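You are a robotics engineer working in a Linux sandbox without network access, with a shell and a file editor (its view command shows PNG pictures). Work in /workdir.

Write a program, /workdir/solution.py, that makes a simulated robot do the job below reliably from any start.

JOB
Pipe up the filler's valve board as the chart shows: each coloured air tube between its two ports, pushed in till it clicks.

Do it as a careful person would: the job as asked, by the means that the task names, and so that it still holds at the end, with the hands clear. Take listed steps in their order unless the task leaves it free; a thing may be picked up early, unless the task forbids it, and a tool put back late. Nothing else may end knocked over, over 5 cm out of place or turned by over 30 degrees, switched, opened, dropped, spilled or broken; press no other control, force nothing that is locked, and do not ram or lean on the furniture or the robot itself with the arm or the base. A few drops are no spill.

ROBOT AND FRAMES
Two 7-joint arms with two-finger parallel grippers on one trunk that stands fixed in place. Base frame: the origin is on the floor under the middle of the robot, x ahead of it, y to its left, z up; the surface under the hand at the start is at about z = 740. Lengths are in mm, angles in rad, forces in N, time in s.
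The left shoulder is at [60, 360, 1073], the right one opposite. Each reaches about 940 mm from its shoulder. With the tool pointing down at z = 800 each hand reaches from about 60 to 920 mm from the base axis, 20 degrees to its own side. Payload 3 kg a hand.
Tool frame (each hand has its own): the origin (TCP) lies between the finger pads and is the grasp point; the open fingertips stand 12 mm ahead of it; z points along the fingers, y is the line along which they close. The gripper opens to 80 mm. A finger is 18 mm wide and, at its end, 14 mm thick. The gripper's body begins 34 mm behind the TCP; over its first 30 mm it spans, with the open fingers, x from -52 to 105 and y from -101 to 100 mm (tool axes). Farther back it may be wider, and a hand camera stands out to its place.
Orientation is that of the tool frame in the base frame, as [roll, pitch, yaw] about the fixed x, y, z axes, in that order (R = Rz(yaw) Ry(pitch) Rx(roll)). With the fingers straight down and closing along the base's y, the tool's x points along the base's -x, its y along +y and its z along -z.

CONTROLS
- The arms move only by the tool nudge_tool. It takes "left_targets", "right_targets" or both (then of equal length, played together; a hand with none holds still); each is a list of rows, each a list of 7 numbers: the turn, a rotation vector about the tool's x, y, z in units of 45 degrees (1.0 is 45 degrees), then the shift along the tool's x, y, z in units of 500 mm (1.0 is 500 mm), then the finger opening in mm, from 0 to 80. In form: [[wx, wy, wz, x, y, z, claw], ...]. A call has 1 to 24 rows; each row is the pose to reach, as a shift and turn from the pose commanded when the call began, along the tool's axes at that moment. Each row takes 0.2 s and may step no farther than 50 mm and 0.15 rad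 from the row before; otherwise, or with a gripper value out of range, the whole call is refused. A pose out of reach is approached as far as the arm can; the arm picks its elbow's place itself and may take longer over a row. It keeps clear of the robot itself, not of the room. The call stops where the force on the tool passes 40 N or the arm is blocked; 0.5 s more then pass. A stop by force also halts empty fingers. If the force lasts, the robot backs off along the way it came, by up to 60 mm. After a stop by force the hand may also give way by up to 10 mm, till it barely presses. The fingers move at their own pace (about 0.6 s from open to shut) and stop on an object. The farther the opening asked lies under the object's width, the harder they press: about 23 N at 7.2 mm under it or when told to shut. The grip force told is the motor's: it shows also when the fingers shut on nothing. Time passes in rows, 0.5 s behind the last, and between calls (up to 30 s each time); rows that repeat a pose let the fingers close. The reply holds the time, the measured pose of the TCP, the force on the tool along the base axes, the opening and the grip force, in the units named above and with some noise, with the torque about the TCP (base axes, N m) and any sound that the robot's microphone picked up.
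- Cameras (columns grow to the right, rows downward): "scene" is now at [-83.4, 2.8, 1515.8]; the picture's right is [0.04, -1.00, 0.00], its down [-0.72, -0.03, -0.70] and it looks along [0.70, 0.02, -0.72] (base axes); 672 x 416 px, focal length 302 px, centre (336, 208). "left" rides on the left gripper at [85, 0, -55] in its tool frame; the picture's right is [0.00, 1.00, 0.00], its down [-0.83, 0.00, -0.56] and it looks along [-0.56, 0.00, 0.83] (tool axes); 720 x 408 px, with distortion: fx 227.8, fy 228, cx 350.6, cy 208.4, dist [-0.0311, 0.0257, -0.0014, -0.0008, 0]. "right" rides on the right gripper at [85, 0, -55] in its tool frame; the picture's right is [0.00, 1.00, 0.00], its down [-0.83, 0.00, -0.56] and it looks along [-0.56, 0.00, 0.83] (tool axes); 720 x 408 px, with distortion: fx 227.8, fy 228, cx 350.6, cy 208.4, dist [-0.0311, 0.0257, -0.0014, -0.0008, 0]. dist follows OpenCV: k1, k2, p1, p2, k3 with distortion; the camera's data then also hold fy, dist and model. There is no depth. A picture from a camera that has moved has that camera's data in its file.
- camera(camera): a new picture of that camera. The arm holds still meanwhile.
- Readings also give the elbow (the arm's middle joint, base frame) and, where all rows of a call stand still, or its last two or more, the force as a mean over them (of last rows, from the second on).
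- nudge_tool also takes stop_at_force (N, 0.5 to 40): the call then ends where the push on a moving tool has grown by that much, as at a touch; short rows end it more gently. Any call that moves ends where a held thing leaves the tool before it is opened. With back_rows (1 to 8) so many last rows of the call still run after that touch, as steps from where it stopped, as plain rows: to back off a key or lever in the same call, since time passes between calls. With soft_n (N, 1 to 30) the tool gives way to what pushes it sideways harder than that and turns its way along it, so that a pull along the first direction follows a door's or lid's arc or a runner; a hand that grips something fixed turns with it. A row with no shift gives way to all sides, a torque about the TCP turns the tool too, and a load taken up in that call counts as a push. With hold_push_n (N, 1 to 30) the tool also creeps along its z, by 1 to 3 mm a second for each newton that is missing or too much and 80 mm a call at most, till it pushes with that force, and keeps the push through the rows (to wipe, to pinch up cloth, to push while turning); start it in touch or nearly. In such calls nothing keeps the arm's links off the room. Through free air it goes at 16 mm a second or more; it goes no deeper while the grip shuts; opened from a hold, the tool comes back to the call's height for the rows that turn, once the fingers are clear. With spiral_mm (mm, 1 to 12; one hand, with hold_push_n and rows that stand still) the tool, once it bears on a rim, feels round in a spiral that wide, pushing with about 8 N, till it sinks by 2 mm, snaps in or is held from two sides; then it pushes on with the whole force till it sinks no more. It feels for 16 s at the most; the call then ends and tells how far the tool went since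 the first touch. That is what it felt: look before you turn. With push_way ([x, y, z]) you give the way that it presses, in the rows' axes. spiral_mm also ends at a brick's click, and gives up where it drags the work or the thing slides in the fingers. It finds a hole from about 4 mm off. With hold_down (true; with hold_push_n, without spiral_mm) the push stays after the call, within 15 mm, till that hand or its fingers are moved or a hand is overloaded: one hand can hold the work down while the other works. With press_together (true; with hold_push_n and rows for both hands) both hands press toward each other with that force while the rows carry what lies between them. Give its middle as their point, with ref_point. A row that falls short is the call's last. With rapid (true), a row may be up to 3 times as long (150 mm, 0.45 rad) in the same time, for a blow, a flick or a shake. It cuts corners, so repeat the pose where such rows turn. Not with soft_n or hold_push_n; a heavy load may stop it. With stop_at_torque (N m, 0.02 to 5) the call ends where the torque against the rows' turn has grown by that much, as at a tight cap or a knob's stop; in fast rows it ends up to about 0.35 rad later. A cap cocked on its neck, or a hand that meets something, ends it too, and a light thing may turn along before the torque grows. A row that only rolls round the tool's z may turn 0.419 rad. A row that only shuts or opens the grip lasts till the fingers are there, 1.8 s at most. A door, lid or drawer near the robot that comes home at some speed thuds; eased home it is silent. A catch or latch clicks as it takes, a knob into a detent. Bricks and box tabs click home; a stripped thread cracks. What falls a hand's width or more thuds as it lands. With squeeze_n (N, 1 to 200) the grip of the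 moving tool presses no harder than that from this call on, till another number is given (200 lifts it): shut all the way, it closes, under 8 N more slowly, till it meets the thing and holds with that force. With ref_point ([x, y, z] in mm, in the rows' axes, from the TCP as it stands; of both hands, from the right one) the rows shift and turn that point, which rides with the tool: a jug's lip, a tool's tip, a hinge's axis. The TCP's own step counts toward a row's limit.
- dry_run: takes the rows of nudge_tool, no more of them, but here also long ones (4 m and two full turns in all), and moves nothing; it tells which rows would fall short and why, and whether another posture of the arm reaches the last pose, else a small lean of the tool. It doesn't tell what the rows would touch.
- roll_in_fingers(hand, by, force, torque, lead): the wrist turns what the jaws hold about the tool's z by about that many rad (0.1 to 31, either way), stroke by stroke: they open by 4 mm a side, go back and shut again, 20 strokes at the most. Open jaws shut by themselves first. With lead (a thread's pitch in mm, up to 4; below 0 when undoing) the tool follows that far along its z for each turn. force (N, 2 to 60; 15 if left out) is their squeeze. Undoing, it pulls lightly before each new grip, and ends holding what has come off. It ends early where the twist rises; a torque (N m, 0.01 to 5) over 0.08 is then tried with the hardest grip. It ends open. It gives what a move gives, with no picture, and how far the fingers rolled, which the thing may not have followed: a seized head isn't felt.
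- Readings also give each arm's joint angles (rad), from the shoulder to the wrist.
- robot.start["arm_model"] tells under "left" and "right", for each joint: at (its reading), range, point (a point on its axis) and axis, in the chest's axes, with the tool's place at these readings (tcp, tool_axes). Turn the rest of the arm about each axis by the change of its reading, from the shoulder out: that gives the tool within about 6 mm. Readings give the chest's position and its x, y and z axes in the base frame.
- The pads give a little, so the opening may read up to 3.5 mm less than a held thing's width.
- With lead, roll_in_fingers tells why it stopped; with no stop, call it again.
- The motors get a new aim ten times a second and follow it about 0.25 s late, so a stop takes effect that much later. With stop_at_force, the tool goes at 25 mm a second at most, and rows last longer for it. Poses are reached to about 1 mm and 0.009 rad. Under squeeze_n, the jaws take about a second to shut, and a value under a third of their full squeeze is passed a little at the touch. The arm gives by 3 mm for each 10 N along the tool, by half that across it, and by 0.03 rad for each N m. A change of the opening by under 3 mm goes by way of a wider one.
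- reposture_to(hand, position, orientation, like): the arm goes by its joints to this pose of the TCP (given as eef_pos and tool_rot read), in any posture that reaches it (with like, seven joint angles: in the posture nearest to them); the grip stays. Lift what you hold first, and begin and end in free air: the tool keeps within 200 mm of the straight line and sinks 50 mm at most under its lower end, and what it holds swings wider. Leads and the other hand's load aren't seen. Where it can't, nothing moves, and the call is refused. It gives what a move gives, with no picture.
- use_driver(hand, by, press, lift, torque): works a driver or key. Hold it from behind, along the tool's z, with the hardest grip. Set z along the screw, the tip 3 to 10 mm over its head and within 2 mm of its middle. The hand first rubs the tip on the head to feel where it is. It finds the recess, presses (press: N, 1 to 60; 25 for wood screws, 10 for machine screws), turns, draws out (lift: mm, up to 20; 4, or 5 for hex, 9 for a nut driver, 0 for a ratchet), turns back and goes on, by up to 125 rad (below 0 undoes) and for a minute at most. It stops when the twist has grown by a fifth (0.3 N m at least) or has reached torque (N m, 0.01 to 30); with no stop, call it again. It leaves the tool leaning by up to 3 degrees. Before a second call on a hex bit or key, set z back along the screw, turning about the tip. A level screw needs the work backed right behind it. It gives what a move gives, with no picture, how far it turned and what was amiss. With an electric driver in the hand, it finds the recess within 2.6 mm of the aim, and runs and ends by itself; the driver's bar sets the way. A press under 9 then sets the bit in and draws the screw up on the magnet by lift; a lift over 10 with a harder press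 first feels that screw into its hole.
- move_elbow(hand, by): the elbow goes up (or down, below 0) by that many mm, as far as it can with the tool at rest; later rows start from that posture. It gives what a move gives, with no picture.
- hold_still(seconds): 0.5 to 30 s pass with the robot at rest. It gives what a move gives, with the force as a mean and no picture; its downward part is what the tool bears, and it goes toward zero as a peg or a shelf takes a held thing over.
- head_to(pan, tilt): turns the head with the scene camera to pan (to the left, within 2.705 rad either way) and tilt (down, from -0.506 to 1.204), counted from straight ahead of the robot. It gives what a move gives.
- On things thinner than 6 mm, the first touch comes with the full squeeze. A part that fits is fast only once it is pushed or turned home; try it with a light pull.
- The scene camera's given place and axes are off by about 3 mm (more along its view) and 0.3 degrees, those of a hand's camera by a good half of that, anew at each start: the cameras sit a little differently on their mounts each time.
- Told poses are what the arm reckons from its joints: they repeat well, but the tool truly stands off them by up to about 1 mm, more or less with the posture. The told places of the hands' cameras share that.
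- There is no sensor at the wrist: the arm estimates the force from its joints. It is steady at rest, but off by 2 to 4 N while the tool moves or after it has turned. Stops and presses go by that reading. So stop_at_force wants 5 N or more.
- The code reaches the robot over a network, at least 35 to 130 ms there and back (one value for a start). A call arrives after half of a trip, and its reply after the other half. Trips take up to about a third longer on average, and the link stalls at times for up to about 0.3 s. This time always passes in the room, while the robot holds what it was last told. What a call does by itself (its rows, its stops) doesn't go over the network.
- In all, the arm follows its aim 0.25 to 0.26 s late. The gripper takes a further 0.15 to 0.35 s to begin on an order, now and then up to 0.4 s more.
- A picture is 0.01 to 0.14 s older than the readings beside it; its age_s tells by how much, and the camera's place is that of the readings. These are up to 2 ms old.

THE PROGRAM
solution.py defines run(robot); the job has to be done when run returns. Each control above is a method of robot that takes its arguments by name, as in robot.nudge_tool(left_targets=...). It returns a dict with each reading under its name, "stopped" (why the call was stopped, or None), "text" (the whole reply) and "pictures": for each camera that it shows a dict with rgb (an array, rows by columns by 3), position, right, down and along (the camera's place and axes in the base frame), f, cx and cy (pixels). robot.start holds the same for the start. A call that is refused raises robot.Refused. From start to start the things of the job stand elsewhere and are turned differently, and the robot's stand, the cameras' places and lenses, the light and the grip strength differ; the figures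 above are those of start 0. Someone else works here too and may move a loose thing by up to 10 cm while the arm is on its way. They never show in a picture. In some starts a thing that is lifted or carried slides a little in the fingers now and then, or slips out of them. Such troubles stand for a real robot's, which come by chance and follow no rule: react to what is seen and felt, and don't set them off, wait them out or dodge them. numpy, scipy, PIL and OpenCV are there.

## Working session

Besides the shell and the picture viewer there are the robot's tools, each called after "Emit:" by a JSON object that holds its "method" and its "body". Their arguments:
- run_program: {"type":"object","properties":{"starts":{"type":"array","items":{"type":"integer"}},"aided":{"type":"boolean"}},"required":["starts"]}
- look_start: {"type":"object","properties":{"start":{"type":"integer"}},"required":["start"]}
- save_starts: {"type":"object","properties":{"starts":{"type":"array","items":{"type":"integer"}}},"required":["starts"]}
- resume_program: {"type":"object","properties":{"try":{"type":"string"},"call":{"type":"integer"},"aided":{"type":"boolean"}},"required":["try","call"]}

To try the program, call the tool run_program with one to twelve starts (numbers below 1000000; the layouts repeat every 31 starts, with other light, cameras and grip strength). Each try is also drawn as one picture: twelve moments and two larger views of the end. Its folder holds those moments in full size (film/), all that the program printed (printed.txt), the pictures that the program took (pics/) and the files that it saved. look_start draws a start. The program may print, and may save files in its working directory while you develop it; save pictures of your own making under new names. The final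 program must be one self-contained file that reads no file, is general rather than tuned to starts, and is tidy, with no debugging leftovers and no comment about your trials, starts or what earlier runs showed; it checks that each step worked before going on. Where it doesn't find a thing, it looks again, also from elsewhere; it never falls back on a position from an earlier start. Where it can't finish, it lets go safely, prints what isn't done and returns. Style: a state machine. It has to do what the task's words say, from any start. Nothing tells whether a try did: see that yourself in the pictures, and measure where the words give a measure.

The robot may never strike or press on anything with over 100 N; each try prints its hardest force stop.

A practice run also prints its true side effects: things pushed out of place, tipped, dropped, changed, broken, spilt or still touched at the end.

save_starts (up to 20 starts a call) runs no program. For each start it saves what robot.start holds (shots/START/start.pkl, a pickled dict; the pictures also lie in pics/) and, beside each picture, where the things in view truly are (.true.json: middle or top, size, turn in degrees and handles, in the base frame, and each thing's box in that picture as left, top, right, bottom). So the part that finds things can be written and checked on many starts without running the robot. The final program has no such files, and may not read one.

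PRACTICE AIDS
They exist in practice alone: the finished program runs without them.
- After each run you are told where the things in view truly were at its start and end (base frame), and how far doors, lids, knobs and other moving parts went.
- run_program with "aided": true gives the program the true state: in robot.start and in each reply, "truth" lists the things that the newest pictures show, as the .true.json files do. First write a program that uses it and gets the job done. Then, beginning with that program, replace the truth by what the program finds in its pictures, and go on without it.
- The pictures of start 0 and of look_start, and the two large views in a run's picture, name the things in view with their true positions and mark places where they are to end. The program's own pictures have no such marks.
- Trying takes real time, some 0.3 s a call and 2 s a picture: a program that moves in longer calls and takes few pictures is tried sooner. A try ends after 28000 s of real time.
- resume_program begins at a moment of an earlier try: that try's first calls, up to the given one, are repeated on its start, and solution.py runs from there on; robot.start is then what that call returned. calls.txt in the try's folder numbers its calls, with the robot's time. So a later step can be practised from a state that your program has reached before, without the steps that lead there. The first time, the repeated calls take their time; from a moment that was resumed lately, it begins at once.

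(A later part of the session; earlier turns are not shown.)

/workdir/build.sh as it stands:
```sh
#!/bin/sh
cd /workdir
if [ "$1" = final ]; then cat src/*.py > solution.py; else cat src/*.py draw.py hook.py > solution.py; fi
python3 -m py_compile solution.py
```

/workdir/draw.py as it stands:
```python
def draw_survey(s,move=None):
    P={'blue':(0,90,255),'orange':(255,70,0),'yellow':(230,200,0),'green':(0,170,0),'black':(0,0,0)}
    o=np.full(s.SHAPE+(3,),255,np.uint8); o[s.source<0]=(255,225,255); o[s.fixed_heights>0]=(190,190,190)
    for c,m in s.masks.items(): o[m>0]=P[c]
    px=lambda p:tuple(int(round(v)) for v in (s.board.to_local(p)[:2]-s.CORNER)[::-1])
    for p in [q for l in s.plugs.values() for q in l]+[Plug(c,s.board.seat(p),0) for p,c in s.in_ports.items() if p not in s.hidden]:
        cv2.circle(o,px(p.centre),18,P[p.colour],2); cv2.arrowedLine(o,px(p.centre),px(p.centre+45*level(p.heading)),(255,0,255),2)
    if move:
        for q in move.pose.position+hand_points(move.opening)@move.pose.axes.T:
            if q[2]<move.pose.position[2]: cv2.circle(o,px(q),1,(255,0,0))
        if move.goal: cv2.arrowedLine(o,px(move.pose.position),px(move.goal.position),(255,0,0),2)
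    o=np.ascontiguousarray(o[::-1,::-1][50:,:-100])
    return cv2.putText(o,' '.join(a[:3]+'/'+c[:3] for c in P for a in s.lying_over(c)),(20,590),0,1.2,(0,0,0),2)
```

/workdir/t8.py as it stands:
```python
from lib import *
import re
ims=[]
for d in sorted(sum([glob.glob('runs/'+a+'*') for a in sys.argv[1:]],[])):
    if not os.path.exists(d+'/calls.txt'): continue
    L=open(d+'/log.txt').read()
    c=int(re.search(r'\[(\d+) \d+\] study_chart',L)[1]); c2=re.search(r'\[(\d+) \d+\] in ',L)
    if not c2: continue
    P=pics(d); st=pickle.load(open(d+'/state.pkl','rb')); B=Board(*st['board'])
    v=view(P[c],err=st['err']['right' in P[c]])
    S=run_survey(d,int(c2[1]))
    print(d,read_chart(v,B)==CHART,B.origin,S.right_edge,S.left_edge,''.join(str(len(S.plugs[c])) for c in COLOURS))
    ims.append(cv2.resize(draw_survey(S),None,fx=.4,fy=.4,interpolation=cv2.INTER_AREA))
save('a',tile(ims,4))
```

```bash
cd /workdir && cat src/6_job.py; cat hook.py; tail -40 solution.py
```

```text
class Job:
    """The state machine. Each state is a method that returns the next one, or None at the end."""

    MOST_MOVES = 60
    MOST_TROUBLES = 30

    def __init__(self, robot):
        self.robot = robot
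        self.arms = [Arm(robot, "left"), Arm(robot, "right")]
        self.board = self.chart = self.survey = self.planner = self.move = None
        self.clicked = {}
        self.tried = []
        self.vain_looks = 0
        self.troubles = 0

    def run(self):
        state = self.locate_board
        while state:
            try:
                state = state()
            except (Trouble, self.robot.Refused) as trouble:
                print(f"{state.__name__}: {trouble}")
                self.troubles += 1
                state = self.recover
        self.report()

    def use(self, arm):
        """Makes this the working arm and gets the other one out of its way."""
        for other in self.arms:
            if other is not arm:
                self.arm = other
                other.park()
        self.arm = arm
        return arm

    def locate_board(self):
        for index, x, y in ((0, 590, 0), (1, 590, -80), (0, 520, 150), (1, 500, -200), (0, 650, 60)):
            arm = self.use(self.arms[index])
            arm.rise()
            arm.travel(Pose(np.array([x, y, TABLE + 200]), 180.0 * arm.side, -12.0))
            self.board = find_board(arm.look())
            if self.board:
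                return self.measure_ports
        print("The valve board was not found.")
        return self.finish

    def measure_ports(self):
        """Looks at the ports from near by, with each camera upright and upside down."""
        sightings = []
        for arm, (outer, inner) in zip(self.arms, ((230, 70), (-150, -20))):
            self.use(arm)
            shift = 12 * self.troubles
            for x, z, heading, tilt, lanes in ((-80, 110, 180, -15, (outer, inner)),
                                               (-115, 90, 0, 27, (inner, outer))):
                poses = [self.board.pose(x - shift, y, z + shift, heading * arm.side, tilt) for y in lanes]
                poses = [pose for pose in poses if arm.posture(pose) is not None]
                arm.rise()
                for pose in poses[:1]:
                    arm.travel(replace(pose.at_height(TRAVEL_HEIGHT), tilt=tilt / 2))
                for pose in poses:
                    arm.travel(pose, slack=20)
                    view = arm.look()
                    near = [name for name, y in PORTS.items()
                            if abs(y - self.board.to_local(pose.position)[1]) < 150]
                    rings = [(name, find_ring(view, self.board, name)) for name in near]
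                    sightings += [(arm.name, view.picture, *ring) for ring in rings if ring[1] is not None]
        if min(sum(sighting[0] == arm.name for sighting in sightings) for arm in self.arms) < 5:
            raise Trouble("too few ports showed")
        self.board, errors = fit_board(self.board, sightings)
        for arm in self.arms:
            arm.mount_error = errors[arm.name]
        return self.study_chart

    def study_chart(self):
        for index, x, y, z in ((1, -110, 40, 200), (0, -90, 80, 180), (1, -160, 20, 230), (0, -130, 60, 250)):
            arm = self.use(self.arms[index])
            arm.rise()
            arm.travel(self.board.pose(x, y, z, 180 * arm.side, -35))
            self.chart = read_chart(arm.look(), self.board)
            if self.chart:
                return self.survey_table
        print("The chart could not be read.")
        return self.finish

    def survey_table(self):
        """Looks the table over with both hands; after a look in vain, from other places."""
        dx, dy, dz = ((0, 0, 0), (35, -45, -20), (-25, 40, 20))[self.vain_looks % 3]
        views = []
        for arm in sorted(self.arms, key=lambda arm: arm is not self.arm):
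            rows = (-98, -340) if not views else (-340, -98)
            self.arm = arm
            arm.rise()
            if arm.opening < 80:
                arm.grip(80)
            for x in rows:
                arm.travel(self.board.pose(x + dx, 50 + (170 + dy) * arm.side, 200 + dz, 180 * arm.side, 12))
                views.append(arm.look())
        self.take_in(views)
        popped = any("pop" in arm.sounds for arm in self.arms)
        gone = self.survey.hidden if popped else self.survey.fallen_out()
        if gone:
            self.clicked = {port: colour for port, colour in self.clicked.items() if port not in gone}
            self.take_in(views)
        for arm in self.arms:
            arm.sounds.clear()
        return self.choose

    def take_in(self, views):
        self.survey = Survey(self.board, views, self.clicked)
        self.planner = Planner(self.arms, self.chart, self.survey, self.tried)

    def choose(self):
        if len(self.clicked) == len(PORTS) or len(self.tried) >= self.MOST_MOVES:
            return self.finish
        self.move = next(filter(None, self.planner.moves(self.vain_looks < 2)), None)
        if self.move is None:
            self.vain_looks += 1
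            return self.survey_table if self.vain_looks < 4 else self.finish
        self.vain_looks = 0
        self.tried.append(self.move)
        self.use(self.move.arm)
        return getattr(self, self.move.state)

    def hover(self, pose, height):
        """Brings the working hand over a pose."""
        arm = self.arm
        arm.rise()
        arm.travel(pose.at_height(TRAVEL_HEIGHT))
        arm.travel(pose.shifted(height * UP), slack=5)

    def come_down(self, pose):
        """Lowers the hand onto a pose, feeling its way over the last part."""
        arm = self.arm
        arm.glide(pose.at_height(arm.pose.position[2]))
        arm.glide(pose.shifted(25 * UP), step=20)
        arm.try_glide(pose, step=5, rest=1, stop_at_force=9)
        if np.linalg.norm(arm.read("eef_pos") - pose.position) > 3:
            raise Trouble("something is under the hand")

    def rake(self):
        arm, move = self.arm, self.move
        arm.grip(0)
        self.hover(move.pose, 70)
        self.come_down(move.pose)
        arm.try_glide(move.goal, step=8, stop_at_force=10)
        arm.glide(arm.pose.shifted(8 * level(arm.pose.heading) + 4 * UP))
        return self.survey_table

    def shift(self):
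        arm, move = self.arm, self.move
        arm.grip(move.opening)
        self.hover(move.pose, 70)
        self.come_down(move.pose)
        if arm.grip(0) < 1.5:
            raise Trouble(f"the fingers missed the {move.colour} tube")
        lift = (40 if self.care() else 60) * UP
        arm.glide(move.pose.toward(move.goal, 0.05).shifted(lift), step=15, **self.care())
        arm.glide(move.goal.shifted(lift), step=15, **self.care())
        return self.put_down

    def pick_up(self):
        """Looks at the plug from just above, takes it and checks the grip."""
        arm, move = self.arm, self.move
        pose = move.pose
        self.hover(pose, 70)
        self.take_in([*self.survey.views, arm.look()])
        poses = [grip_pose(plug.centre, wrapped(plug.heading, pose.heading))
                 for plug in self.survey.plugs[move.colour]]
        pose = min(poses, key=lambda near: np.linalg.norm(near.position - pose.position), default=None)
        if (pose is None or np.linalg.norm(pose.position - move.pose.position) > 15
                or abs(pose.heading - move.pose.heading) > 25):
            raise Trouble(f"the {move.colour} plug is not where it was")
        opening = self.planner.grip_opening(move.colour, pose)
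        if opening is None:
            self.tried.append(move)
            return self.choose
        arm.grip(opening)
        self.come_down(pose)
        if not 12 < arm.grip(0) < 15.5:
            raise Trouble(f"the fingers did not shut on the {move.colour} plug alone")
        arm.glide(pose.shifted(45 * UP), step=12)
        self.check_grip()
        return self.bend_round if self.survey.ends_in(move.colour) else self.lay_out

    def held_plug(self):
        """Measures how the plug sits in the fingers."""
        arm, colour = self.arm, self.move.colour
        pose = arm.pose
        centre = arm.read("eef_pos") + GRIP_BEHIND * level(pose.heading) - GRIP_ABOVE * UP
        self.check_grip()
        plug = fit_plug(arm.look(), Plug(colour, centre, pose.heading), (8, 1, 0), 0.03)
        if plug.score < (0.12 if colour == "black" else 0.35):
            raise Trouble(f"the {colour} plug does not show in the fingers")
        return plug

    def check_grip(self):
        if self.arm.read("grip_width") < 10:
            raise Trouble(f"the {self.move.colour} plug slipped out")

    def carry(self, goal, slowly=False):
        """Takes the held plug to a pose in free air, or as near to it as the arm gets."""
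        arm = self.arm
        arrived = arm.try_glide(goal, step=12) if slowly else arm.try_travel(goal, slack=25)
        arm.insist(arrived or not arm.reply["stopped"])
        self.check_grip()

    def approach_pose(self):
        return self.planner.seat_pose(self.move.port).shifted(-50 * self.board.axes[0] + 40 * UP)

    def lay_out(self):
        """Lifts the tube clear of the others and lays it from a free spot to the port."""
        arm, move = self.arm, self.move
        length = TUBE_LENGTHS[move.colour]
        spot = self.planner.landing(move.colour, move.port).centre
        approach = self.approach_pose()
        heading = heading_of(approach.position - spot)
        top = Pose(spot + 85 * level(heading) + (length + 30) * UP, heading, GRIP_TILT)
        if arm.posture(top) is None:
            top.heading = self.board.heading + 20 * arm.side
        arm.rise()
        places = [arm.pose.toward(top, share).position for share in (0.5, 0.65, 0.8)]
        hoist = replace(top, position=next((place for place in places if arm.stretch(place) < 600), top.position))
        self.carry(hoist.at_height(TABLE + 0.75 * length))
        for pose in (hoist.at_height(top.position[2]), top, top.shifted(25 * level(heading) - 70 * UP)):
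            self.carry(pose, slowly=True)
        self.carry(approach)
        return self.insert

    def bend_round(self):
        """Brings the second plug round in a bow, on the side away from the first."""
        arm, move = self.arm, self.move
        first = PORTS[self.planner.other_port(move.colour, move.port)]
        aside = max(110, 0.8 * abs(PORTS[move.port] - first))
        bow = self.board.pose(-0.56 * TUBE_LENGTHS[move.colour], first + arm.side * aside, 100,
                              90 * arm.side, GRIP_TILT)
        if arm.side * (arm.pose.heading - bow.heading) > 0:
            self.carry(bow)
        self.carry(self.approach_pose().shifted(-25 * self.board.axes[0] - 10 * arm.side * self.board.axes[1]))
        arm.glide(self.approach_pose())
        return self.insert

    def insert(self):
        """Brings the stem to its port; where it jams, tries again as if the plug were pitched."""
        arm, port, inward = self.arm, self.move.port, self.board.axes[0]
        plug = self.held_plug()
        offset = arm.measured_axes().T @ (plug.centre - arm.read("eef_pos"))
        if not -1.5 < arm.measured_axes() @ offset @ inward < 10:
            raise Trouble(f"the {plug.colour} plug has slid in the fingers")
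        for pitch in (-2, -11, 7):
            pose = Pose(self.board.seat(port), self.board.heading, GRIP_TILT - pitch)
            pose = pose.shifted(-pose.axes @ offset)
            arm.glide(pose.shifted(-24 * inward), step=15)
            arm.glide(pose.shifted(-12 * inward), step=6, rest=1)
            if self.push_home():
                return self.let_go
        raise Trouble(f"the {plug.colour} plug did not go into port {port}")

    def push_home(self):
        """Tells whether a pushed plug clicks and withstands a light pull; if not, draws it back."""
        arm, move, inward = self.arm, self.move, self.board.axes[0]
        self.check_grip()
        arm.sounds -= CLICKS
        arm.try_glide(arm.pose, rest=2, hold_push_n=20, spiral_mm=5, push_way=(arm.axes.T @ inward).tolist())
        pushed = arm.pose
        arm.try_glide(pushed.shifted(-5 * inward), step=2, rest=2)
        given = (pushed.position - arm.read("eef_pos")) @ inward
        self.pull = given, arm.read("contact_force") @ inward, pushed
        if arm.sounds & CLICKS and (given < 4 or "pop" not in arm.sounds):
            self.clicked[move.port] = move.colour
            arm.try_glide(pushed.shifted(-given * inward))
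            return True
        self.check_grip()
        arm.glide(pushed.shifted(-18 * inward), step=2)
        return False

    def let_go(self):
        arm = self.arm
        arm.grip(24)
        arm.glide(arm.pose.shifted(30 * UP - 3 * self.board.axes[0]), step=10)
        return self.survey_table

    def put_down(self):
        """Lays what the hand holds on the table, clear of the board and the edges, and lets go."""
        arm = self.arm
        x, y, z = self.board.to_local(arm.pose.position)
        y = np.clip(y, self.survey.right_edge + 110, self.survey.left_edge - 110)
        if self.move.state == "pick_up" and not self.survey.ends_in(self.move.colour):
            arm.rise(TABLE + 70)
            arm.try_travel(self.board.pose(-100, y, 70, 0, GRIP_TILT + 10), slack=10)
        else:
            arm.rise(TABLE + 50)
            over = self.board.to_base([min(x, -160), y, np.clip(z, 50, 80)])
            arm.try_glide(replace(arm.pose, position=over), step=20, **self.care())
        arm.try_glide(arm.pose.at_height(TABLE + 18), step=5, stop_at_force=8)
        arm.grip(arm.read("grip_width") + 16)
        arm.try_glide(arm.pose.shifted(40 * UP), step=10)
        return self.survey_table

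    def care(self):
        """The force at which a move is to stop while the tube in the hand has an end in."""
        return {"stop_at_force": 9} if self.survey.ends_in(self.move.colour) else {}

    def recover(self):
        """Lets go safely, lifts the hand and begins anew with a look."""
        arm = self.arm
        try:
            if arm.opening == 0 and arm.read("grip_width") > 1.5 and arm.pose.position[2] > TABLE + 25:
                self.put_down()
            elif arm.opening == 0:
                arm.grip(self.move.opening)
            arm.rise()
        except (Trouble, self.robot.Refused) as trouble:
            print(f"recover: {trouble}")
        if self.troubles > (self.MOST_TROUBLES if self.chart else 4):
            return self.finish
        return self.survey_table if self.chart else self.locate_board

    def finish(self):
        for arm in sorted(self.arms, key=lambda arm: arm is not self.arm):
            try:
                arm.park()
            except (Trouble, self.robot.Refused) as trouble:
                print(f"finish: {trouble}")

    def report(self):
        if not self.chart:
            print("Not done: no tube is fitted.")
            return
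        missing = [f"{colour} into port {port}" for colour, ports in self.chart.items()
                   for port in ports if port not in self.clicked]
        print("Not done: " + ", ".join(missing) if missing else "All ten plugs clicked home.")


def run(robot):
    Job(robot).run()


# ---- development hook ----
import time as _time, pickle as _pickle
np.set_printoptions(precision=1,suppress=True,linewidth=200)
_L=open('log.txt','w'); _S={'n':0,'clock':0,'truth':[]}
def _log(*a):
    a=[str(x).replace('array','') for x in a]
    print('[%d %.0f]'%(_S['n'],_S['clock']),*a,file=_L,flush=True)
class _Robot:
    def __init__(s,r): s._r=r; s.start=r.start; s.Refused=r.Refused
    def __getattr__(s,k):
        def f(**kw):
            _S['n']+=1
            try: r=getattr(s._r,k)(**kw)
            except s.Refused as e:
                _log('  REFUSED',k,str(e)[:150]); raise
            _S['clock']=r.get('clock',_S['clock'])
            if k=='camera': _S['truth']=r.get('truth') or []
            heard=[l for l in r.get('text','').split('\n') if 'heard' in l]
            if 'sank and bears' in str(r.get('stopped')) and heard==['heard: snap']: _log('   snap')
            elif r.get('stopped') or heard: _log('  ',k,'stopped:',str(r.get('stopped')).split(';')[0][11:95],heard,[(np.array(r[h+'_eef_pos']),np.array(r[h+'_contact_force'])) for h in('left','right') if h+'_targets' in kw])
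            return r
        return f
def _true(p):
    T=_S['truth']; T=T.get('things',[]) if isinstance(T,dict) else T
    T=[t for t in T if t['name']==p.colour+' plug']
    if not T: return ''
    t=min(T,key=lambda t:np.linalg.norm(t['centre']-p.centre))
    return 'err %s tilt %s'%((p.centre-t['centre'])@np.array([level(p.heading),level(p.heading+90),UP]).T,t.get('tilt'))
def _pp(p): return '%s h%.0f t%.0f'%(p.position.round(),p.heading,p.tilt) if p else ''
def _wrap(name):
    old=getattr(Job,name)
    def f(self,*a,**k):
        t=_time.process_time()
        try: r=old(self,*a,**k)
        except Exception as e:
            _log(name,'EXC',repr(e)[:200],_pp(self.arm.pose),'w',self.arm.read('grip_width')); raise
        if name=='held_plug':
            A=self.arm; o=(r.centre-A.read('eef_pos'))@np.array([level(r.heading),level(r.heading+90),UP]).T
            _log('  held',o,'s%.2f w%.1f'%(r.score,A.read('grip_width')),_true(r))
        elif name=='push_home': _log('  pull',r,'%.1f mm %.1f N'%self.pull[:2],self.pull[2].position,'t%.0f'%self.pull[2].tilt,self.arm.sounds)
        elif name=='measure_ports': _log(name,self.board,[a.mount_error for a in self.arms])
        elif name=='study_chart': _log(name,self.chart and {k:''.join(v) for k,v in self.chart.items()})
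        elif name=='lay_out': _log('   spot',_S['spot'].round())
        elif name=='choose':
            m=self.move if r.__name__ not in('finish','survey_table') else None; s=self.survey
            _log('in',''.join(s.in_ports),'hidden',''.join(s.hidden),'lying',''.join(str(len(s.plugs[c])) for c in COLOURS),'->',r.__name__,*((m.arm.name,m.colour,m.port,_pp(m.pose),m.opening,_pp(m.goal)) if m else ()),'cpu %.1f'%(_time.process_time()-t))
            cv2.imwrite('s%04d.png'%_S['n'],draw_survey(s,m)[...,::-1])
            _pickle.dump(dict(board=(self.board.origin,self.board.heading),chart=self.chart,clicked=self.clicked,err=[a.mount_error for a in self.arms]),open('state.pkl','wb'))
        elif name in('finish','recover'): _log('  ',name,'done',len(self.clicked))
        return r
    f.__name__=name; setattr(Job,name,f)
for _n in [k for k,v in vars(Job).items() if callable(v) and k not in('run','__init__','possible_moves','use','hover','carry','check_grip','come_down','care')]: _wrap(_n)
_ol=Planner.landing
def _nl(self,*a,**k):
    r=_ol(self,*a,**k); _S['spot']=r.centre; return r
Planner.landing=_nl
Job.MOST_TROUBLES=4; Job.MOST_MOVES=28
def run(robot):
    Job(_Robot(robot)).run()
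        try: r=old(self,*a,**k)
        except Exception as e:
            _log(name,'EXC',repr(e)[:200],_pp(self.arm.pose),'w',self.arm.read('grip_width')); raise
        if name=='held_plug':
            A=self.arm; o=(r.centre-A.read('eef_pos'))@np.array([level(r.heading),level(r.heading+90),UP]).T
            _log('  held',o,'s%.2f w%.1f'%(r.score,A.read('grip_width')),_true(r))
        elif name=='push_home': _log('  pull',r,'%.1f mm %.1f N'%self.pull[:2],self.pull[2].position,'t%.0f'%self.pull[2].tilt,self.arm.sounds)
        elif name=='measure_ports': _log(name,self.board,[a.mount_error for a in self.arms])
        elif name=='study_chart': _log(name,self.chart and {k:''.join(v) for k,v in self.chart.items()})
        elif name=='lay_out': _log('   spot',_S['spot'].round())
        elif name=='choose':
            m=self.move if r.__name__ not in('finish','survey_table') else None; s=self.survey
            _log('in',''.join(s.in_ports),'hidden',''.join(s.hidden),'lying',''.join(str(len(s.plugs[c])) for c in COLOURS),'->',r.__name__,*((m.arm.name,m.colour,m.port,_pp(m.pose),m.opening,_pp(m.goal)) if m else ()),'cpu %.1f'%(_time.process_time()-t))
            cv2.imwrite('s%04d.png'%_S['n'],draw_survey(s,m)[...,::-1])
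            _pickle.dump(dict(board=(self.board.origin,self.board.heading),chart=self.chart,clicked=self.clicked,err=[a.mount_error for a in self.arms]),open('state.pkl','wb'))
        elif name in('finish','recover'): _log('  ',name,'done',len(self.clicked))
        return r
    f.__name__=name; setattr(Job,name,f)
for _n in [k for k,v in vars(Job).items() if callable(v) and k not in('run','__init__','possible_moves','use','hover','carry','check_grip','come_down','care')]: _wrap(_n)
_ol=Planner.landing
def _nl(self,*a,**k):
    r=_ol(self,*a,**k); _S['spot']=r.centre; return r
Planner.landing=_nl
Job.MOST_TROUBLES=4; Job.MOST_MOVES=28
def run(robot):
    Job(_Robot(robot)).run()
def run(robot):
    R=_Robot(robot); J=Job(R); s=J.locate_board
    while s!=J.choose: s=s()
    J.move=J.planner.pick('blue'); J.use(J.move.arm); J.pick_up(); print(J.move.port,J.arm.name)
    old=Job.carry; N=[0]
    def carry(self,goal,slowly=False):
        old(self,goal,slowly); N[0]+=1; print('carry',_pp(goal))
        for i in range(18 if N[0]==2 else 1):
            r=R.camera(camera=self.arm.name); T=r['truth']; T=T.get('things',[]) if isinstance(T,dict) else T
            print('%.1f'%r['clock'],[np.int32(t['centre']).tolist() for t in T if t['name']=='blue plug' and np.linalg.norm(t['centre']-goal.position)>50],end='; ')
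            _time.sleep(.3)
        print()
    Job.carry=carry
    J.lay_out()
```

```bash
cd /workdir && sed -i "s/print('%.1f'%r\['clock'\],\[np/print([np/" solution.py && tail -8 solution.py && cat rep.py t9.py
```

```text
        old(self,goal,slowly); N[0]+=1; print('carry',_pp(goal))
        for i in range(18 if N[0]==2 else 1):
            r=R.camera(camera=self.arm.name); T=r['truth']; T=T.get('things',[]) if isinstance(T,dict) else T
            print([np.int32(t['centre']).tolist() for t in T if t['name']=='blue plug' and np.linalg.norm(t['centre']-goal.position)>50],end='; ')
            _time.sleep(.3)
        print()
    Job.carry=carry
    J.lay_out()
import sys,glob,re
for d in sorted(glob.glob('runs/'+sys.argv[1]+'*')):
    out=[];odd=[]
    for l in open(d+'/log.txt'):
        m=re.search(r'^\[(\d+).*-> (\w+) ?(\w+)? ?(\w+)? ?(\w+)?',l)
        if m: out.append(m[5]+m[3][0] if m[2]=='pick_up' else m[2][:2]+'-'+(m[4] or '')[:3]+'@'+m[1])
        elif re.search('EXC|REFUSED|stopped',l): odd.append('      '+l.strip()[:210])
    print(d[5:],' '.join(out),l.strip()); odd and print('\n'.join(odd))
from lib import *
import re
for d in sorted(sum([glob.glob('runs/'+a+'*') for a in sys.argv[1:]],[])):
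    if not os.path.exists(d+'/calls.txt'): continue
    spot=None; out=[]
    for l in open(d+'/log.txt'):
        if 'spot' in l: spot=np.array(re.findall(r'-?\d+\.',l)[:3],float)
        elif '->' in l:
            if spot is not None:
                S=run_survey(d,int(l[1:].split()[0])); seat=S.board.seat(port); L=TUBE_LENGTHS[col]
                f=lambda p:'%.2f %3.0f'%(np.linalg.norm((p-seat)[:2])/L,wrapped(180-heading_of(p-seat)))
                for p in S.plugs[col]: out.append('%s%s %s > %s h%.0f'%(col[:3],port,f(spot),f(p.centre),wrapped(180-p.heading)))
            spot=None
            m=re.search(r'pick_up \w+ (\w+) (\w)',l)
            if m: col,port=m[1],m[2]
    print(d[5:],' | '.join(out))
```

Emit:
{"method": "run_program", "body": {"starts": [62], "aided": true}}

```text
start 62: the program ran to its end; ended at 99 s after 83 calls; force stops 0; side effects: wj blue tube a is still touched; picture: runs/014_start62/film.png
truly, at the start (base frame, mm): blue air tube middle [469.0, -11.0, 743.0]; blue plug middle [482.0, 220.0, 747.0], turned 176.0 degrees; blue plug middle [457.0, -241.0, 747.0], turned -2.0 degrees; orange air tube middle [583.0, 18.0, 743.0]; orange plug middle [569.0, 248.0, 747.0], turned 4.0 degrees; orange plug middle [597.0, -212.0, 747.0], turned -175.0 degrees; yellow air tube middle [646.0, 96.0, 744.0]; yellow plug middle [678.0, 284.0, 747.0], turned 168.0 degrees; yellow plug middle [640.0, -93.0, 747.0], turned 6.0 degrees; green air tube middle [699.0, -44.0, 744.0]; green plug middle [685.0, 156.0, 747.0], turned 9.0 degrees; green plug middle [694.0, -244.0, 747.0], turned 177.0 degrees; black air tube middle [727.0, 121.0, 744.0]; black plug middle [735.0, 292.0, 748.0], turned 168.0 degrees; black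 plug middle [723.0, -50.0, 748.0], turned 153.0 degrees; check valve middle [547.0, -340.0, 763.0], turned 90.0 degrees
truly, at the end (base frame, mm): blue air tube middle [475.0, 113.0, 764.0]; blue plug middle [695.0, 82.0, 818.0], turned 67.0 degrees; blue plug middle [252.0, 157.0, 748.0], turned -100.0 degrees; orange air tube middle [583.0, 18.0, 743.0]; orange plug middle [569.0, 248.0, 747.0], turned 4.0 degrees; orange plug middle [597.0, -212.0, 747.0], turned -175.0 degrees; yellow air tube middle [646.0, 96.0, 744.0]; yellow plug middle [678.0, 284.0, 747.0], turned 168.0 degrees; yellow plug middle [640.0, -93.0, 747.0], turned 6.0 degrees; green air tube middle [699.0, -44.0, 744.0]; green plug middle [685.0, 156.0, 747.0], turned 9.0 degrees; green plug middle [694.0, -244.0, 747.0], turned 177.0 degrees; black air tube middle [727.0, 121.0, 744.0]; black plug middle [735.0, 292.0, 748.0], turned 168.0 degrees; black plug middle [723.0, -50.0, 748.0], turned 153.0 degrees; chart middle [928.0, 53.0, 873.0], turned -91.0 degrees
1 left
carry [ 465.  249. 1085.] h-39 t20
[[363, 108, 753]]; 
carry [ 465.  249. 1238.] h-39 t20
[[420, 358, 823]]; [[393, 235, 820]]; [[363, 242, 822]]; [[386, 360, 825]]; [[423, 374, 827]]; [[408, 267, 817]]; [[364, 235, 823]]; [[374, 333, 822]]; [[420, 375, 827]]; [[419, 290, 816]]; [[368, 239, 822]]; [[362, 309, 821]]; [[412, 368, 825]]; [[430, 315, 817]]; [[383, 249, 819]]; [[352, 290, 822]]; [[394, 357, 824]]; [[436, 331, 819]]; 
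carry [ 449.  281. 1238.] h-39 t20
[[402, 341, 815]]; 
carry [ 468.  265. 1168.] h-39 t20
[[374, 307, 762]]; 
carry [691.  82. 826.] h0 t20
[[252, 157, 748]];
```

```bash
cd /workdir && ./build.sh && timeout 500 python3 t8.py 012 2>&1 | tail -20
```

```text
runs/012_start36 True [759.71 -45.13 738.1 ] -318.0 495.0 22222
runs/012_start40 True [759.6  -44.53 738.42] -316.0 490.0 22222
runs/012_start46 True [ 806.41 -144.39  740.01] -318.0 494.0 22222
runs/012_start59 True [759.23 -44.77 740.44] -316.0 492.0 22222
runs/012_start62 True [759.47   5.81 738.3 ] -317.0 499.0 22222
runs/012_start87 True [758.69 -44.38 740.88] -318.0 499.0 22222
```

Emit:
{"method": "run_program", "body": {"starts": [59,51,53,55,38,32], "aided": true}}

```text
start 59: the program ran to its end; ended at 1172 s after 688 calls; force stops 0; side effects: none; picture: runs/015_start59/film.png
truly, at the start (base frame, mm): blue air tube middle [473.0, -13.0, 743.0]; blue plug middle [487.0, 217.0, 747.0], turned 176.0 degrees; blue plug middle [461.0, -244.0, 747.0], turned -3.0 degrees; orange air tube middle [543.0, 69.0, 743.0]; orange plug middle [583.0, 296.0, 747.0], turned -10.0 degrees; orange plug middle [500.0, -157.0, 747.0], turned 169.0 degrees; yellow air tube middle [617.0, 109.0, 744.0]; yellow plug middle [638.0, 298.0, 747.0], turned -6.0 degrees; yellow plug middle [594.0, -81.0, 747.0], turned 173.0 degrees; green air tube middle [659.0, -66.0, 744.0]; green plug middle [636.0, 133.0, 747.0], turned -174.0 degrees; green plug middle [684.0, -265.0, 747.0], turned 8.0 degrees; black air tube middle [726.0, 51.0, 744.0]; black plug middle [734.0, 221.0, 747.0], turned 177.0 degrees; black plug middle [720.0, -120.0, 747.0], turned -2.0 degrees; check valve middle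 [547.0, -390.0, 763.0], turned 90.0 degrees
truly, at the end (base frame, mm): blue air tube middle [639.0, 150.0, 760.0]; blue plug middle [745.0, 31.0, 778.0], turned -89.0 degrees; blue plug middle [745.0, 275.0, 778.0], turned -90.0 degrees; orange air tube middle [638.0, 77.0, 763.0]; orange plug middle [744.0, 200.0, 777.0], turned 98.0 degrees; orange plug middle [745.0, -45.0, 778.0], turned 94.0 degrees; yellow air tube middle [647.0, 63.0, 762.0]; yellow plug middle [744.0, 130.0, 778.0], turned -90.0 degrees; yellow plug middle [745.0, -7.0, 778.0], turned -90.0 degrees; green air tube middle [646.0, -168.0, 761.0]; green plug middle [744.0, -83.0, 778.0], turned 145.0 degrees; green plug middle [745.0, -253.0, 778.0], turned 39.0 degrees; black air tube middle [655.0, -155.0, 762.0]; black plug middle [745.0, -197.0, 779.0], turned -113.0 degrees; black plug middle [745.0, -121.0, 778.0], turned -123.0 degrees; check valve middle [547.0, -450.0, 763.0], turned 90.0 degrees
insert: the black plug did not go into port C
All ten plugs clicked home.

start 51: the program ran to its end; ended at 820 s after 491 calls; force stops 0; side effects: none; picture: runs/015_start51/film.png
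truly, at the start (base frame, mm): blue air tube middle [549.0, -78.0, 743.0]; blue plug middle [544.0, 153.0, 747.0], turned -179.0 degrees; blue plug middle [557.0, -308.0, 747.0], turned 2.0 degrees; orange air tube middle [567.0, 3.0, 745.0]; orange plug middle [572.0, 233.0, 748.0], turned -176.0 degrees; orange plug middle [517.0, -219.0, 748.0], turned -24.0 degrees; yellow air tube middle [612.0, 97.0, 744.0]; yellow plug middle [612.0, 288.0, 747.0], turned 0.0 degrees; yellow plug middle [620.0, -94.0, 747.0], turned -176.0 degrees; green air tube middle [630.0, -96.0, 744.0]; green plug middle [658.0, 103.0, 747.0], turned 171.0 degrees; green plug middle [604.0, -295.0, 747.0], turned -7.0 degrees; black air tube middle [728.0, -105.0, 744.0]; black plug middle [727.0, 66.0, 747.0], turned 180.0 degrees; black plug middle [730.0, -275.0, 747.0], turned 1.0 degrees; cylinder middle [613.0, -390.0, 781.0], turned 90.0 degrees
truly, at the end (base frame, mm): blue air tube middle [637.0, 152.0, 760.0]; blue plug middle [745.0, 31.0, 778.0], turned 92.0 degrees; blue plug middle [744.0, 275.0, 778.0], turned 88.0 degrees; orange air tube middle [639.0, 78.0, 757.0]; orange plug middle [745.0, 200.0, 777.0], turned 74.0 degrees; orange plug middle [745.0, -45.0, 778.0], turned 73.0 degrees; yellow air tube middle [651.0, 71.0, 759.0]; yellow plug middle [744.0, 130.0, 778.0], turned -89.0 degrees; yellow plug middle [744.0, -7.0, 778.0], turned -89.0 degrees; green air tube middle [646.0, -165.0, 758.0]; green plug middle [744.0, -253.0, 778.0], turned -76.0 degrees; green plug middle [744.0, -83.0, 778.0], turned -87.0 degrees; black air tube middle [654.0, -156.0, 765.0]; black plug middle [745.0, -197.0, 779.0], turned 113.0 degrees; black plug middle [744.0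, -121.0, 778.0], turned -96.0 degrees; check valve middle [547.0, -450.0, 763.0], turned 90.0 degrees
All ten plugs clicked home.

start 53: the program ran to its end; ended at 780 s after 477 calls; force stops 0; side effects: none; picture: runs/015_start53/film.png
truly, at the start (base frame, mm): blue air tube middle [508.0, -84.0, 743.0]; blue plug middle [498.0, 147.0, 747.0], turned -178.0 degrees; blue plug middle [520.0, -314.0, 747.0], turned 3.0 degrees; orange air tube middle [586.0, -24.0, 743.0]; orange plug middle [616.0, 205.0, 747.0], turned -7.0 degrees; orange plug middle [557.0, -253.0, 747.0], turned 172.0 degrees; yellow air tube middle [681.0, -179.0, 745.0]; yellow plug middle [608.0, -4.0, 747.0], turned -150.0 degrees; yellow plug middle [728.0, -363.0, 747.0], turned 9.0 degrees; green air tube middle [671.0, -108.0, 744.0]; green plug middle [644.0, 86.0, 747.0], turned -160.0 degrees; green plug middle [633.0, -301.0, 747.0], turned -22.0 degrees; black air tube middle [690.0, -18.0, 744.0]; black plug middle [671.0, 152.0, 747.0], turned -174.0 degrees; black plug middle [711.0, -187.0, 747.0], turned 7.0 degrees; check valve middle [547.0, -490.0, 763.0], turned 90.0 degrees
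truly, at the end (base frame, mm): blue air tube middle [638.0, 54.0, 756.0]; blue plug middle [744.0, 175.0, 777.0], turned 19.0 degrees; blue plug middle [745.0, -69.0, 777.0], turned -110.0 degrees; orange air tube middle [639.0, -27.0, 756.0]; orange plug middle [745.0, 100.0, 777.0], turned 85.0 degrees; orange plug middle [744.0, -145.0, 777.0], turned 96.0 degrees; yellow air tube middle [652.0, -44.0, 763.0]; yellow plug middle [744.0, 30.0, 777.0], turned -101.0 degrees; yellow plug middle [745.0, -107.0, 777.0], turned -64.0 degrees; green air tube middle [646.0, -266.0, 758.0]; green plug middle [744.0, -353.0, 777.0], turned -90.0 degrees; green plug middle [744.0, -183.0, 777.0], turned -90.0 degrees; black air tube middle [654.0, -257.0, 760.0]; black plug middle [744.0, -220.0, 777.0], turned 63.0 degrees; black plug middle [745.0, -297.0, 776.0], turned 174.0 degrees; check valve middle [547.0, -490.0, 763.0], turned 90.0 degrees
All ten plugs clicked home.

start 55: the program ran to its end; ended at 910 s after 527 calls; force stops 0; side effects: none; picture: runs/015_start55/film.png
truly, at the start (base frame, mm): blue air tube middle [473.0, -26.0, 743.0]; blue plug middle [495.0, 204.0, 747.0], turned 174.0 degrees; blue plug middle [452.0, -256.0, 747.0], turned -5.0 degrees; orange air tube middle [569.0, -86.0, 743.0]; orange plug middle [565.0, 145.0, 747.0], turned 2.0 degrees; orange plug middle [572.0, -317.0, 747.0], turned -180.0 degrees; yellow air tube middle [677.0, 111.0, 744.0]; yellow plug middle [663.0, 300.0, 747.0], turned -169.0 degrees; yellow plug middle [655.0, -77.0, 747.0], turned -13.0 degrees; green air tube middle [634.0, 34.0, 744.0]; green plug middle [624.0, 234.0, 747.0], turned -177.0 degrees; green plug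 middle [646.0, -166.0, 747.0], turned 5.0 degrees; black air tube middle [732.0, -54.0, 744.0]; black plug middle [723.0, 117.0, 747.0], turned -176.0 degrees; black plug middle [737.0, -224.0, 747.0], turned 2.0 degrees; check valve middle [547.0, -390.0, 763.0], turned 90.0 degrees
truly, at the end (base frame, mm): blue air tube middle [638.0, 153.0, 760.0]; blue plug middle [744.0, 275.0, 778.0], turned 92.0 degrees; blue plug middle [745.0, 31.0, 778.0], turned 102.0 degrees; orange air tube middle [638.0, 78.0, 759.0]; orange plug middle [745.0, 200.0, 778.0], turned -85.0 degrees; orange plug middle [744.0, -45.0, 778.0], turned -87.0 degrees; yellow air tube middle [647.0, 62.0, 764.0]; yellow plug middle [745.0, 130.0, 778.0], turned -93.0 degrees; yellow plug middle [745.0, -7.0, 778.0], turned -91.0 degrees; green air tube middle [646.0, -170.0, 758.0]; green plug middle [744.0, -83.0, 776.0], turned 80.0 degrees; green plug middle [745.0, -253.0, 778.0], turned 90.0 degrees; black air tube middle [655.0, -155.0, 764.0]; black plug middle [745.0, -121.0, 778.0], turned 105.0 degrees; black plug middle [745.0, -197.0, 778.0], turned 81.0 degrees; check valve middle [547.0, -450.0, 763.0], turned 90.0 degrees
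insert: the orange plug did not go into port 3
All ten plugs clicked home.

start 38: the program ran to its end; ended at 874 s after 541 calls; force stops 0; side effects: none; picture: runs/015_start38/film.png
truly, at the start (base frame, mm): blue air tube middle [482.0, -17.0, 743.0]; blue plug middle [486.0, 214.0, 747.0], turned 179.0 degrees; blue plug middle [481.0, -248.0, 747.0], turned 0.0 degrees; orange air tube middle [636.0, -90.0, 743.0]; orange plug middle [575.0, 132.0, 747.0], turned 18.0 degrees; orange plug middle [675.0, -317.0, 747.0], turned -171.0 degrees; yellow air tube middle [625.0, 128.0, 745.0]; yellow plug middle [649.0, 316.0, 747.0], turned 175.0 degrees; yellow plug middle [563.0, -50.0, 748.0], turned -44.0 degrees; green air tube middle [672.0, 53.0, 744.0]; green plug middle [715.0, 249.0, 747.0], turned 168.0 degrees; green plug middle [628.0, -143.0, 748.0], turned -25.0 degrees; black air tube middle [682.0, -13.0, 745.0]; black plug middle [645.0, 152.0, 748.0], turned 16.0 degrees; black plug middle [689.0, -183.0, 747.0], turned -180.0 degrees; cylinder middle [613.0, -390.0, 781.0], turned 90.0 degrees
truly, at the end (base frame, mm): blue air tube middle [638.0, 152.0, 759.0]; blue plug middle [745.0, 31.0, 778.0], turned 80.0 degrees; blue plug middle [744.0, 275.0, 777.0], turned 111.0 degrees; orange air tube middle [638.0, 79.0, 759.0]; orange plug middle [744.0, 200.0, 778.0], turned -119.0 degrees; orange plug middle [745.0, -44.0, 778.0], turned -90.0 degrees; yellow air tube middle [650.0, 62.0, 762.0]; yellow plug middle [744.0, 130.0, 777.0], turned 79.0 degrees; yellow plug middle [745.0, -7.0, 779.0], turned 72.0 degrees; green air tube middle [645.0, -167.0, 764.0]; green plug middle [744.0, -253.0, 777.0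], turned 103.0 degrees; green plug middle [745.0, -83.0, 777.0], turned 87.0 degrees; black air tube middle [655.0, -157.0, 761.0]; black plug middle [744.0, -120.0, 778.0], turned 89.0 degrees; black plug middle [745.0, -197.0, 777.0], turned 91.0 degrees; check valve middle [547.0, -450.0, 763.0], turned 90.0 degrees
All ten plugs clicked home.

start 32: the program ran to its end; ended at 1032 s after 595 calls; force stops 0; side effects: none; picture: runs/015_start32/film.png
truly, at the start (base frame, mm): blue air tube middle [527.0, 143.0, 743.0]; blue plug middle [588.0, 365.0, 747.0], turned 164.0 degrees; blue plug middle [470.0, -81.0, 747.0], turned -14.0 degrees; orange air tube middle [553.0, 13.0, 743.0]; orange plug middle [617.0, 233.0, 747.0], turned -25.0 degrees; orange plug middle [526.0, -215.0, 747.0], turned 175.0 degrees; yellow air tube middle [655.0, -82.0, 745.0]; yellow plug middle [714.0, 100.0, 748.0], turned -29.0 degrees; yellow plug middle [585.0, -259.0, 747.0], turned 158.0 degrees; green air tube middle [631.0, -7.0, 744.0]; green plug middle [624.0, 193.0, 747.0], turned -179.0 degrees; green plug middle [648.0, -207.0, 748.0], turned -5.0 degrees; black air tube middle [695.0, 40.0, 744.0]; black plug middle [722.0, 208.0, 747.0], turned 171.0 degrees; black plug middle [669.0, -129.0, 747.0], turned -9.0 degrees; check valve middle [547.0, -390.0, 763.0], turned 90.0 degrees
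truly, at the end (base frame, mm): blue air tube middle [638.0, 151.0, 762.0]; blue plug middle [745.0, 31.0, 778.0], turned -89.0 degrees; blue plug middle [744.0, 275.0, 779.0], turned -57.0 degrees; orange air tube middle [638.0, 76.0, 759.0]; orange plug middle [744.0, 200.0, 779.0], turned -97.0 degrees; orange plug middle [744.0, -45.0, 778.0], turned -6.0 degrees; yellow air tube middle [648.0, 59.0, 765.0]; yellow plug middle [744.0, 130.0, 777.0], turned -96.0 degrees; yellow plug middle [745.0, -7.0, 778.0], turned -84.0 degrees; green air tube middle [644.0, -167.0, 765.0]; green plug middle [744.0, -253.0, 779.0], turned 88.0 degrees; green plug middle [744.0, -83.0, 778.0], turned 89.0 degrees; black air tube middle [656.0, -152.0, 761.0]; black plug middle [744.0, -197.0, 778.0], turned -95.0 degrees; black plug middle [745.0, -121.0, 778.0], turned -92.0 degrees; check valve middle [547.0, -450.0, 763.0], turned 90.0 degrees
pick_up: the black plug is not where it was
insert: the black plug did not go into port C
insert: the green plug does not show in the fingers
All ten plugs clicked home.
```

```bash
cd /workdir && python3 rep.py 015
```

```text
015_start32 sh-yel@43 sh-bla@67 5r Cr Cr Cr sh-gre@223 4r Dr sh-gre@314 Dr 3r Al 2r Bl 1l Rl fi-0@593 [595 1032]    finish done 10
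      [131 214] pick_up EXC Trouble('the black plug is not where it was') [ 422. -201.  826.] h-156 t20 w 79.8
      [158 258]    nudge_tool stopped: row 3 (right hand): it sank and bears again, or is held from two sides [] [(([ 738.4, -207.6,  788.2]), ([-7.7, -0.5, -2.7]))]
      [163 270]    nudge_tool stopped: row 3 (right hand): it sank and bears again, or is held from two sides [] [(([ 737.8, -205.1,  792.3]), ([-5.7, -0.8, -1.8]))]
      [168 283]    nudge_tool stopped: row 3 (right hand): it sank and bears again, or is held from two sides [] [(([ 740.1, -197.7,  789.6]), ([-3.3,  0.5, -2.7]))]
      [170 287] insert EXC Trouble('the black plug did not go into port C') [ 722. -198.  790.] h1 t10 w 14.0
      [202 344]    nudge_tool stopped: row 3 (right hand): it sank and bears again, or is held from two sides [] [(([ 738.3, -207.9,  789.8]), ([-4.9, -2.2, -1.7]))]
      [298 513] held_plug EXC Trouble('the green plug does not show in the fingers') [ 692. -257.  829.] h0 t20 w 14.0
      [298 513] insert EXC Trouble('the green plug does not show in the fingers') [ 692. -257.  829.] h0 t20 w 14.0
      [355 615]    nudge_tool stopped: row 3 (right hand): it sank and bears again, or is held from two sides [] [(([ 737.3, -264.1,  790.1]), ([-6.5, -1.4,  0.1]))]
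      [360 626]    nudge_tool stopped: row 3 (right hand): it sank and bears again, or is held from two sides [] [(([ 736.7, -258.7,  791.6]), ([-4.6, -0.5, -2.2]))]
015_start38 sh-ora@43 sh-gre@67 sh-bla@91 sh-bla@115 sh-gre@139 4r Dr Bl 2r 5r Cr Al 3r 1l sh-blu@483 Rl fi-0@539 [541 874]    finish done 10
015_start51 sh-gre@43 ra-bla@67 sh-bla@90 sh-bla@114 4r Dr Bl 2r Al 3r 5r Cr 1l Rl fi-0@489 [491 820]    finish done 10
      [298 500]    nudge_tool stopped: row 3 (left hand): it sank and bears again, or is held from two sides [] [(([738.2, 200. , 787.2]), ([ 0.6, -1.1, -4.2]))]
015_start53 sh-ora@46 sh-gre@70 ra-bla@95 2r Bl 4r Dr 5r Cr Al 3r Rl 1r fi-0@474 [477 780]    finish done 10
015_start55 sh-gre@43 ra-yel@67 sh-yel@88 ra-bla@112 5r Cr 4r Dr Al 3r 3r 1r Rl 2r Bl fi-0@525 [527 910]    finish done 10
      [339 599]    nudge_tool stopped: row 3 (right hand): it sank and bears again, or is held from two sides [] [(([735.2, -45.3, 791. ]), ([-3.7, -1.7, -2.1]))]
      [341 603] insert EXC Trouble('the orange plug did not go into port 3') [717. -45. 791.] h1 t12 w 13.8
015_start59 sh-yel@43 sh-gre@67 ra-bla@91 5r Cr sh-bla@194 sh-blu@218 sh-blu@242 sh-gre@266 sh-bla@290 sh-bla@314 sh-ora@338 4l Cr Dr 2r Bl 1l Rl 3r Al fi-0@686 [688 1172]    finish done 10
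      [177 322]    nudge_tool stopped: row 3 (right hand): it sank and bears again, or is held from two sides [] [(([ 738.5, -196.9,  790.5]), ([ 1.2,  2.7, -0.8]))]
      [179 326] insert EXC Trouble('the black plug did not go into port C') [ 721. -197.  790.] h1 t10 w 13.6
      [205 377]    nudge_tool stopped: row 8 (right hand): the force on the tool changed by as much as was asked [] [(([ 501.6, -140.8,  767.2]), ([-2.6,  0.1,  0.7]))]
      [325 573]    nudge_tool stopped: row 8 (right hand): the force on the tool changed by as much as was asked [] [(([ 490.7, -185.3,  762.3]), ([-0.1, -0.9,  0.4]))]
      [415 720]    nudge_tool stopped: row 3 (right hand): it sank and bears again, or is held from two sides [] [(([ 737.8, -196.8,  787.7]), ([ 1. ,  2.4, -1.4]))]
      [629 1073]    nudge_tool stopped: row 3 (right hand): it sank and bears again, or is held from two sides [] [(([737.3, -45.1, 792.7]), ([-0.4,  2.2, -0.2]))]
      [634 1081]    nudge_tool stopped: row 3 (right hand): it sank and bears again, or is held from two sides [] [(([737.2, -44.9, 789.1]), ([-0.3,  1.9, -0.5]))]
```

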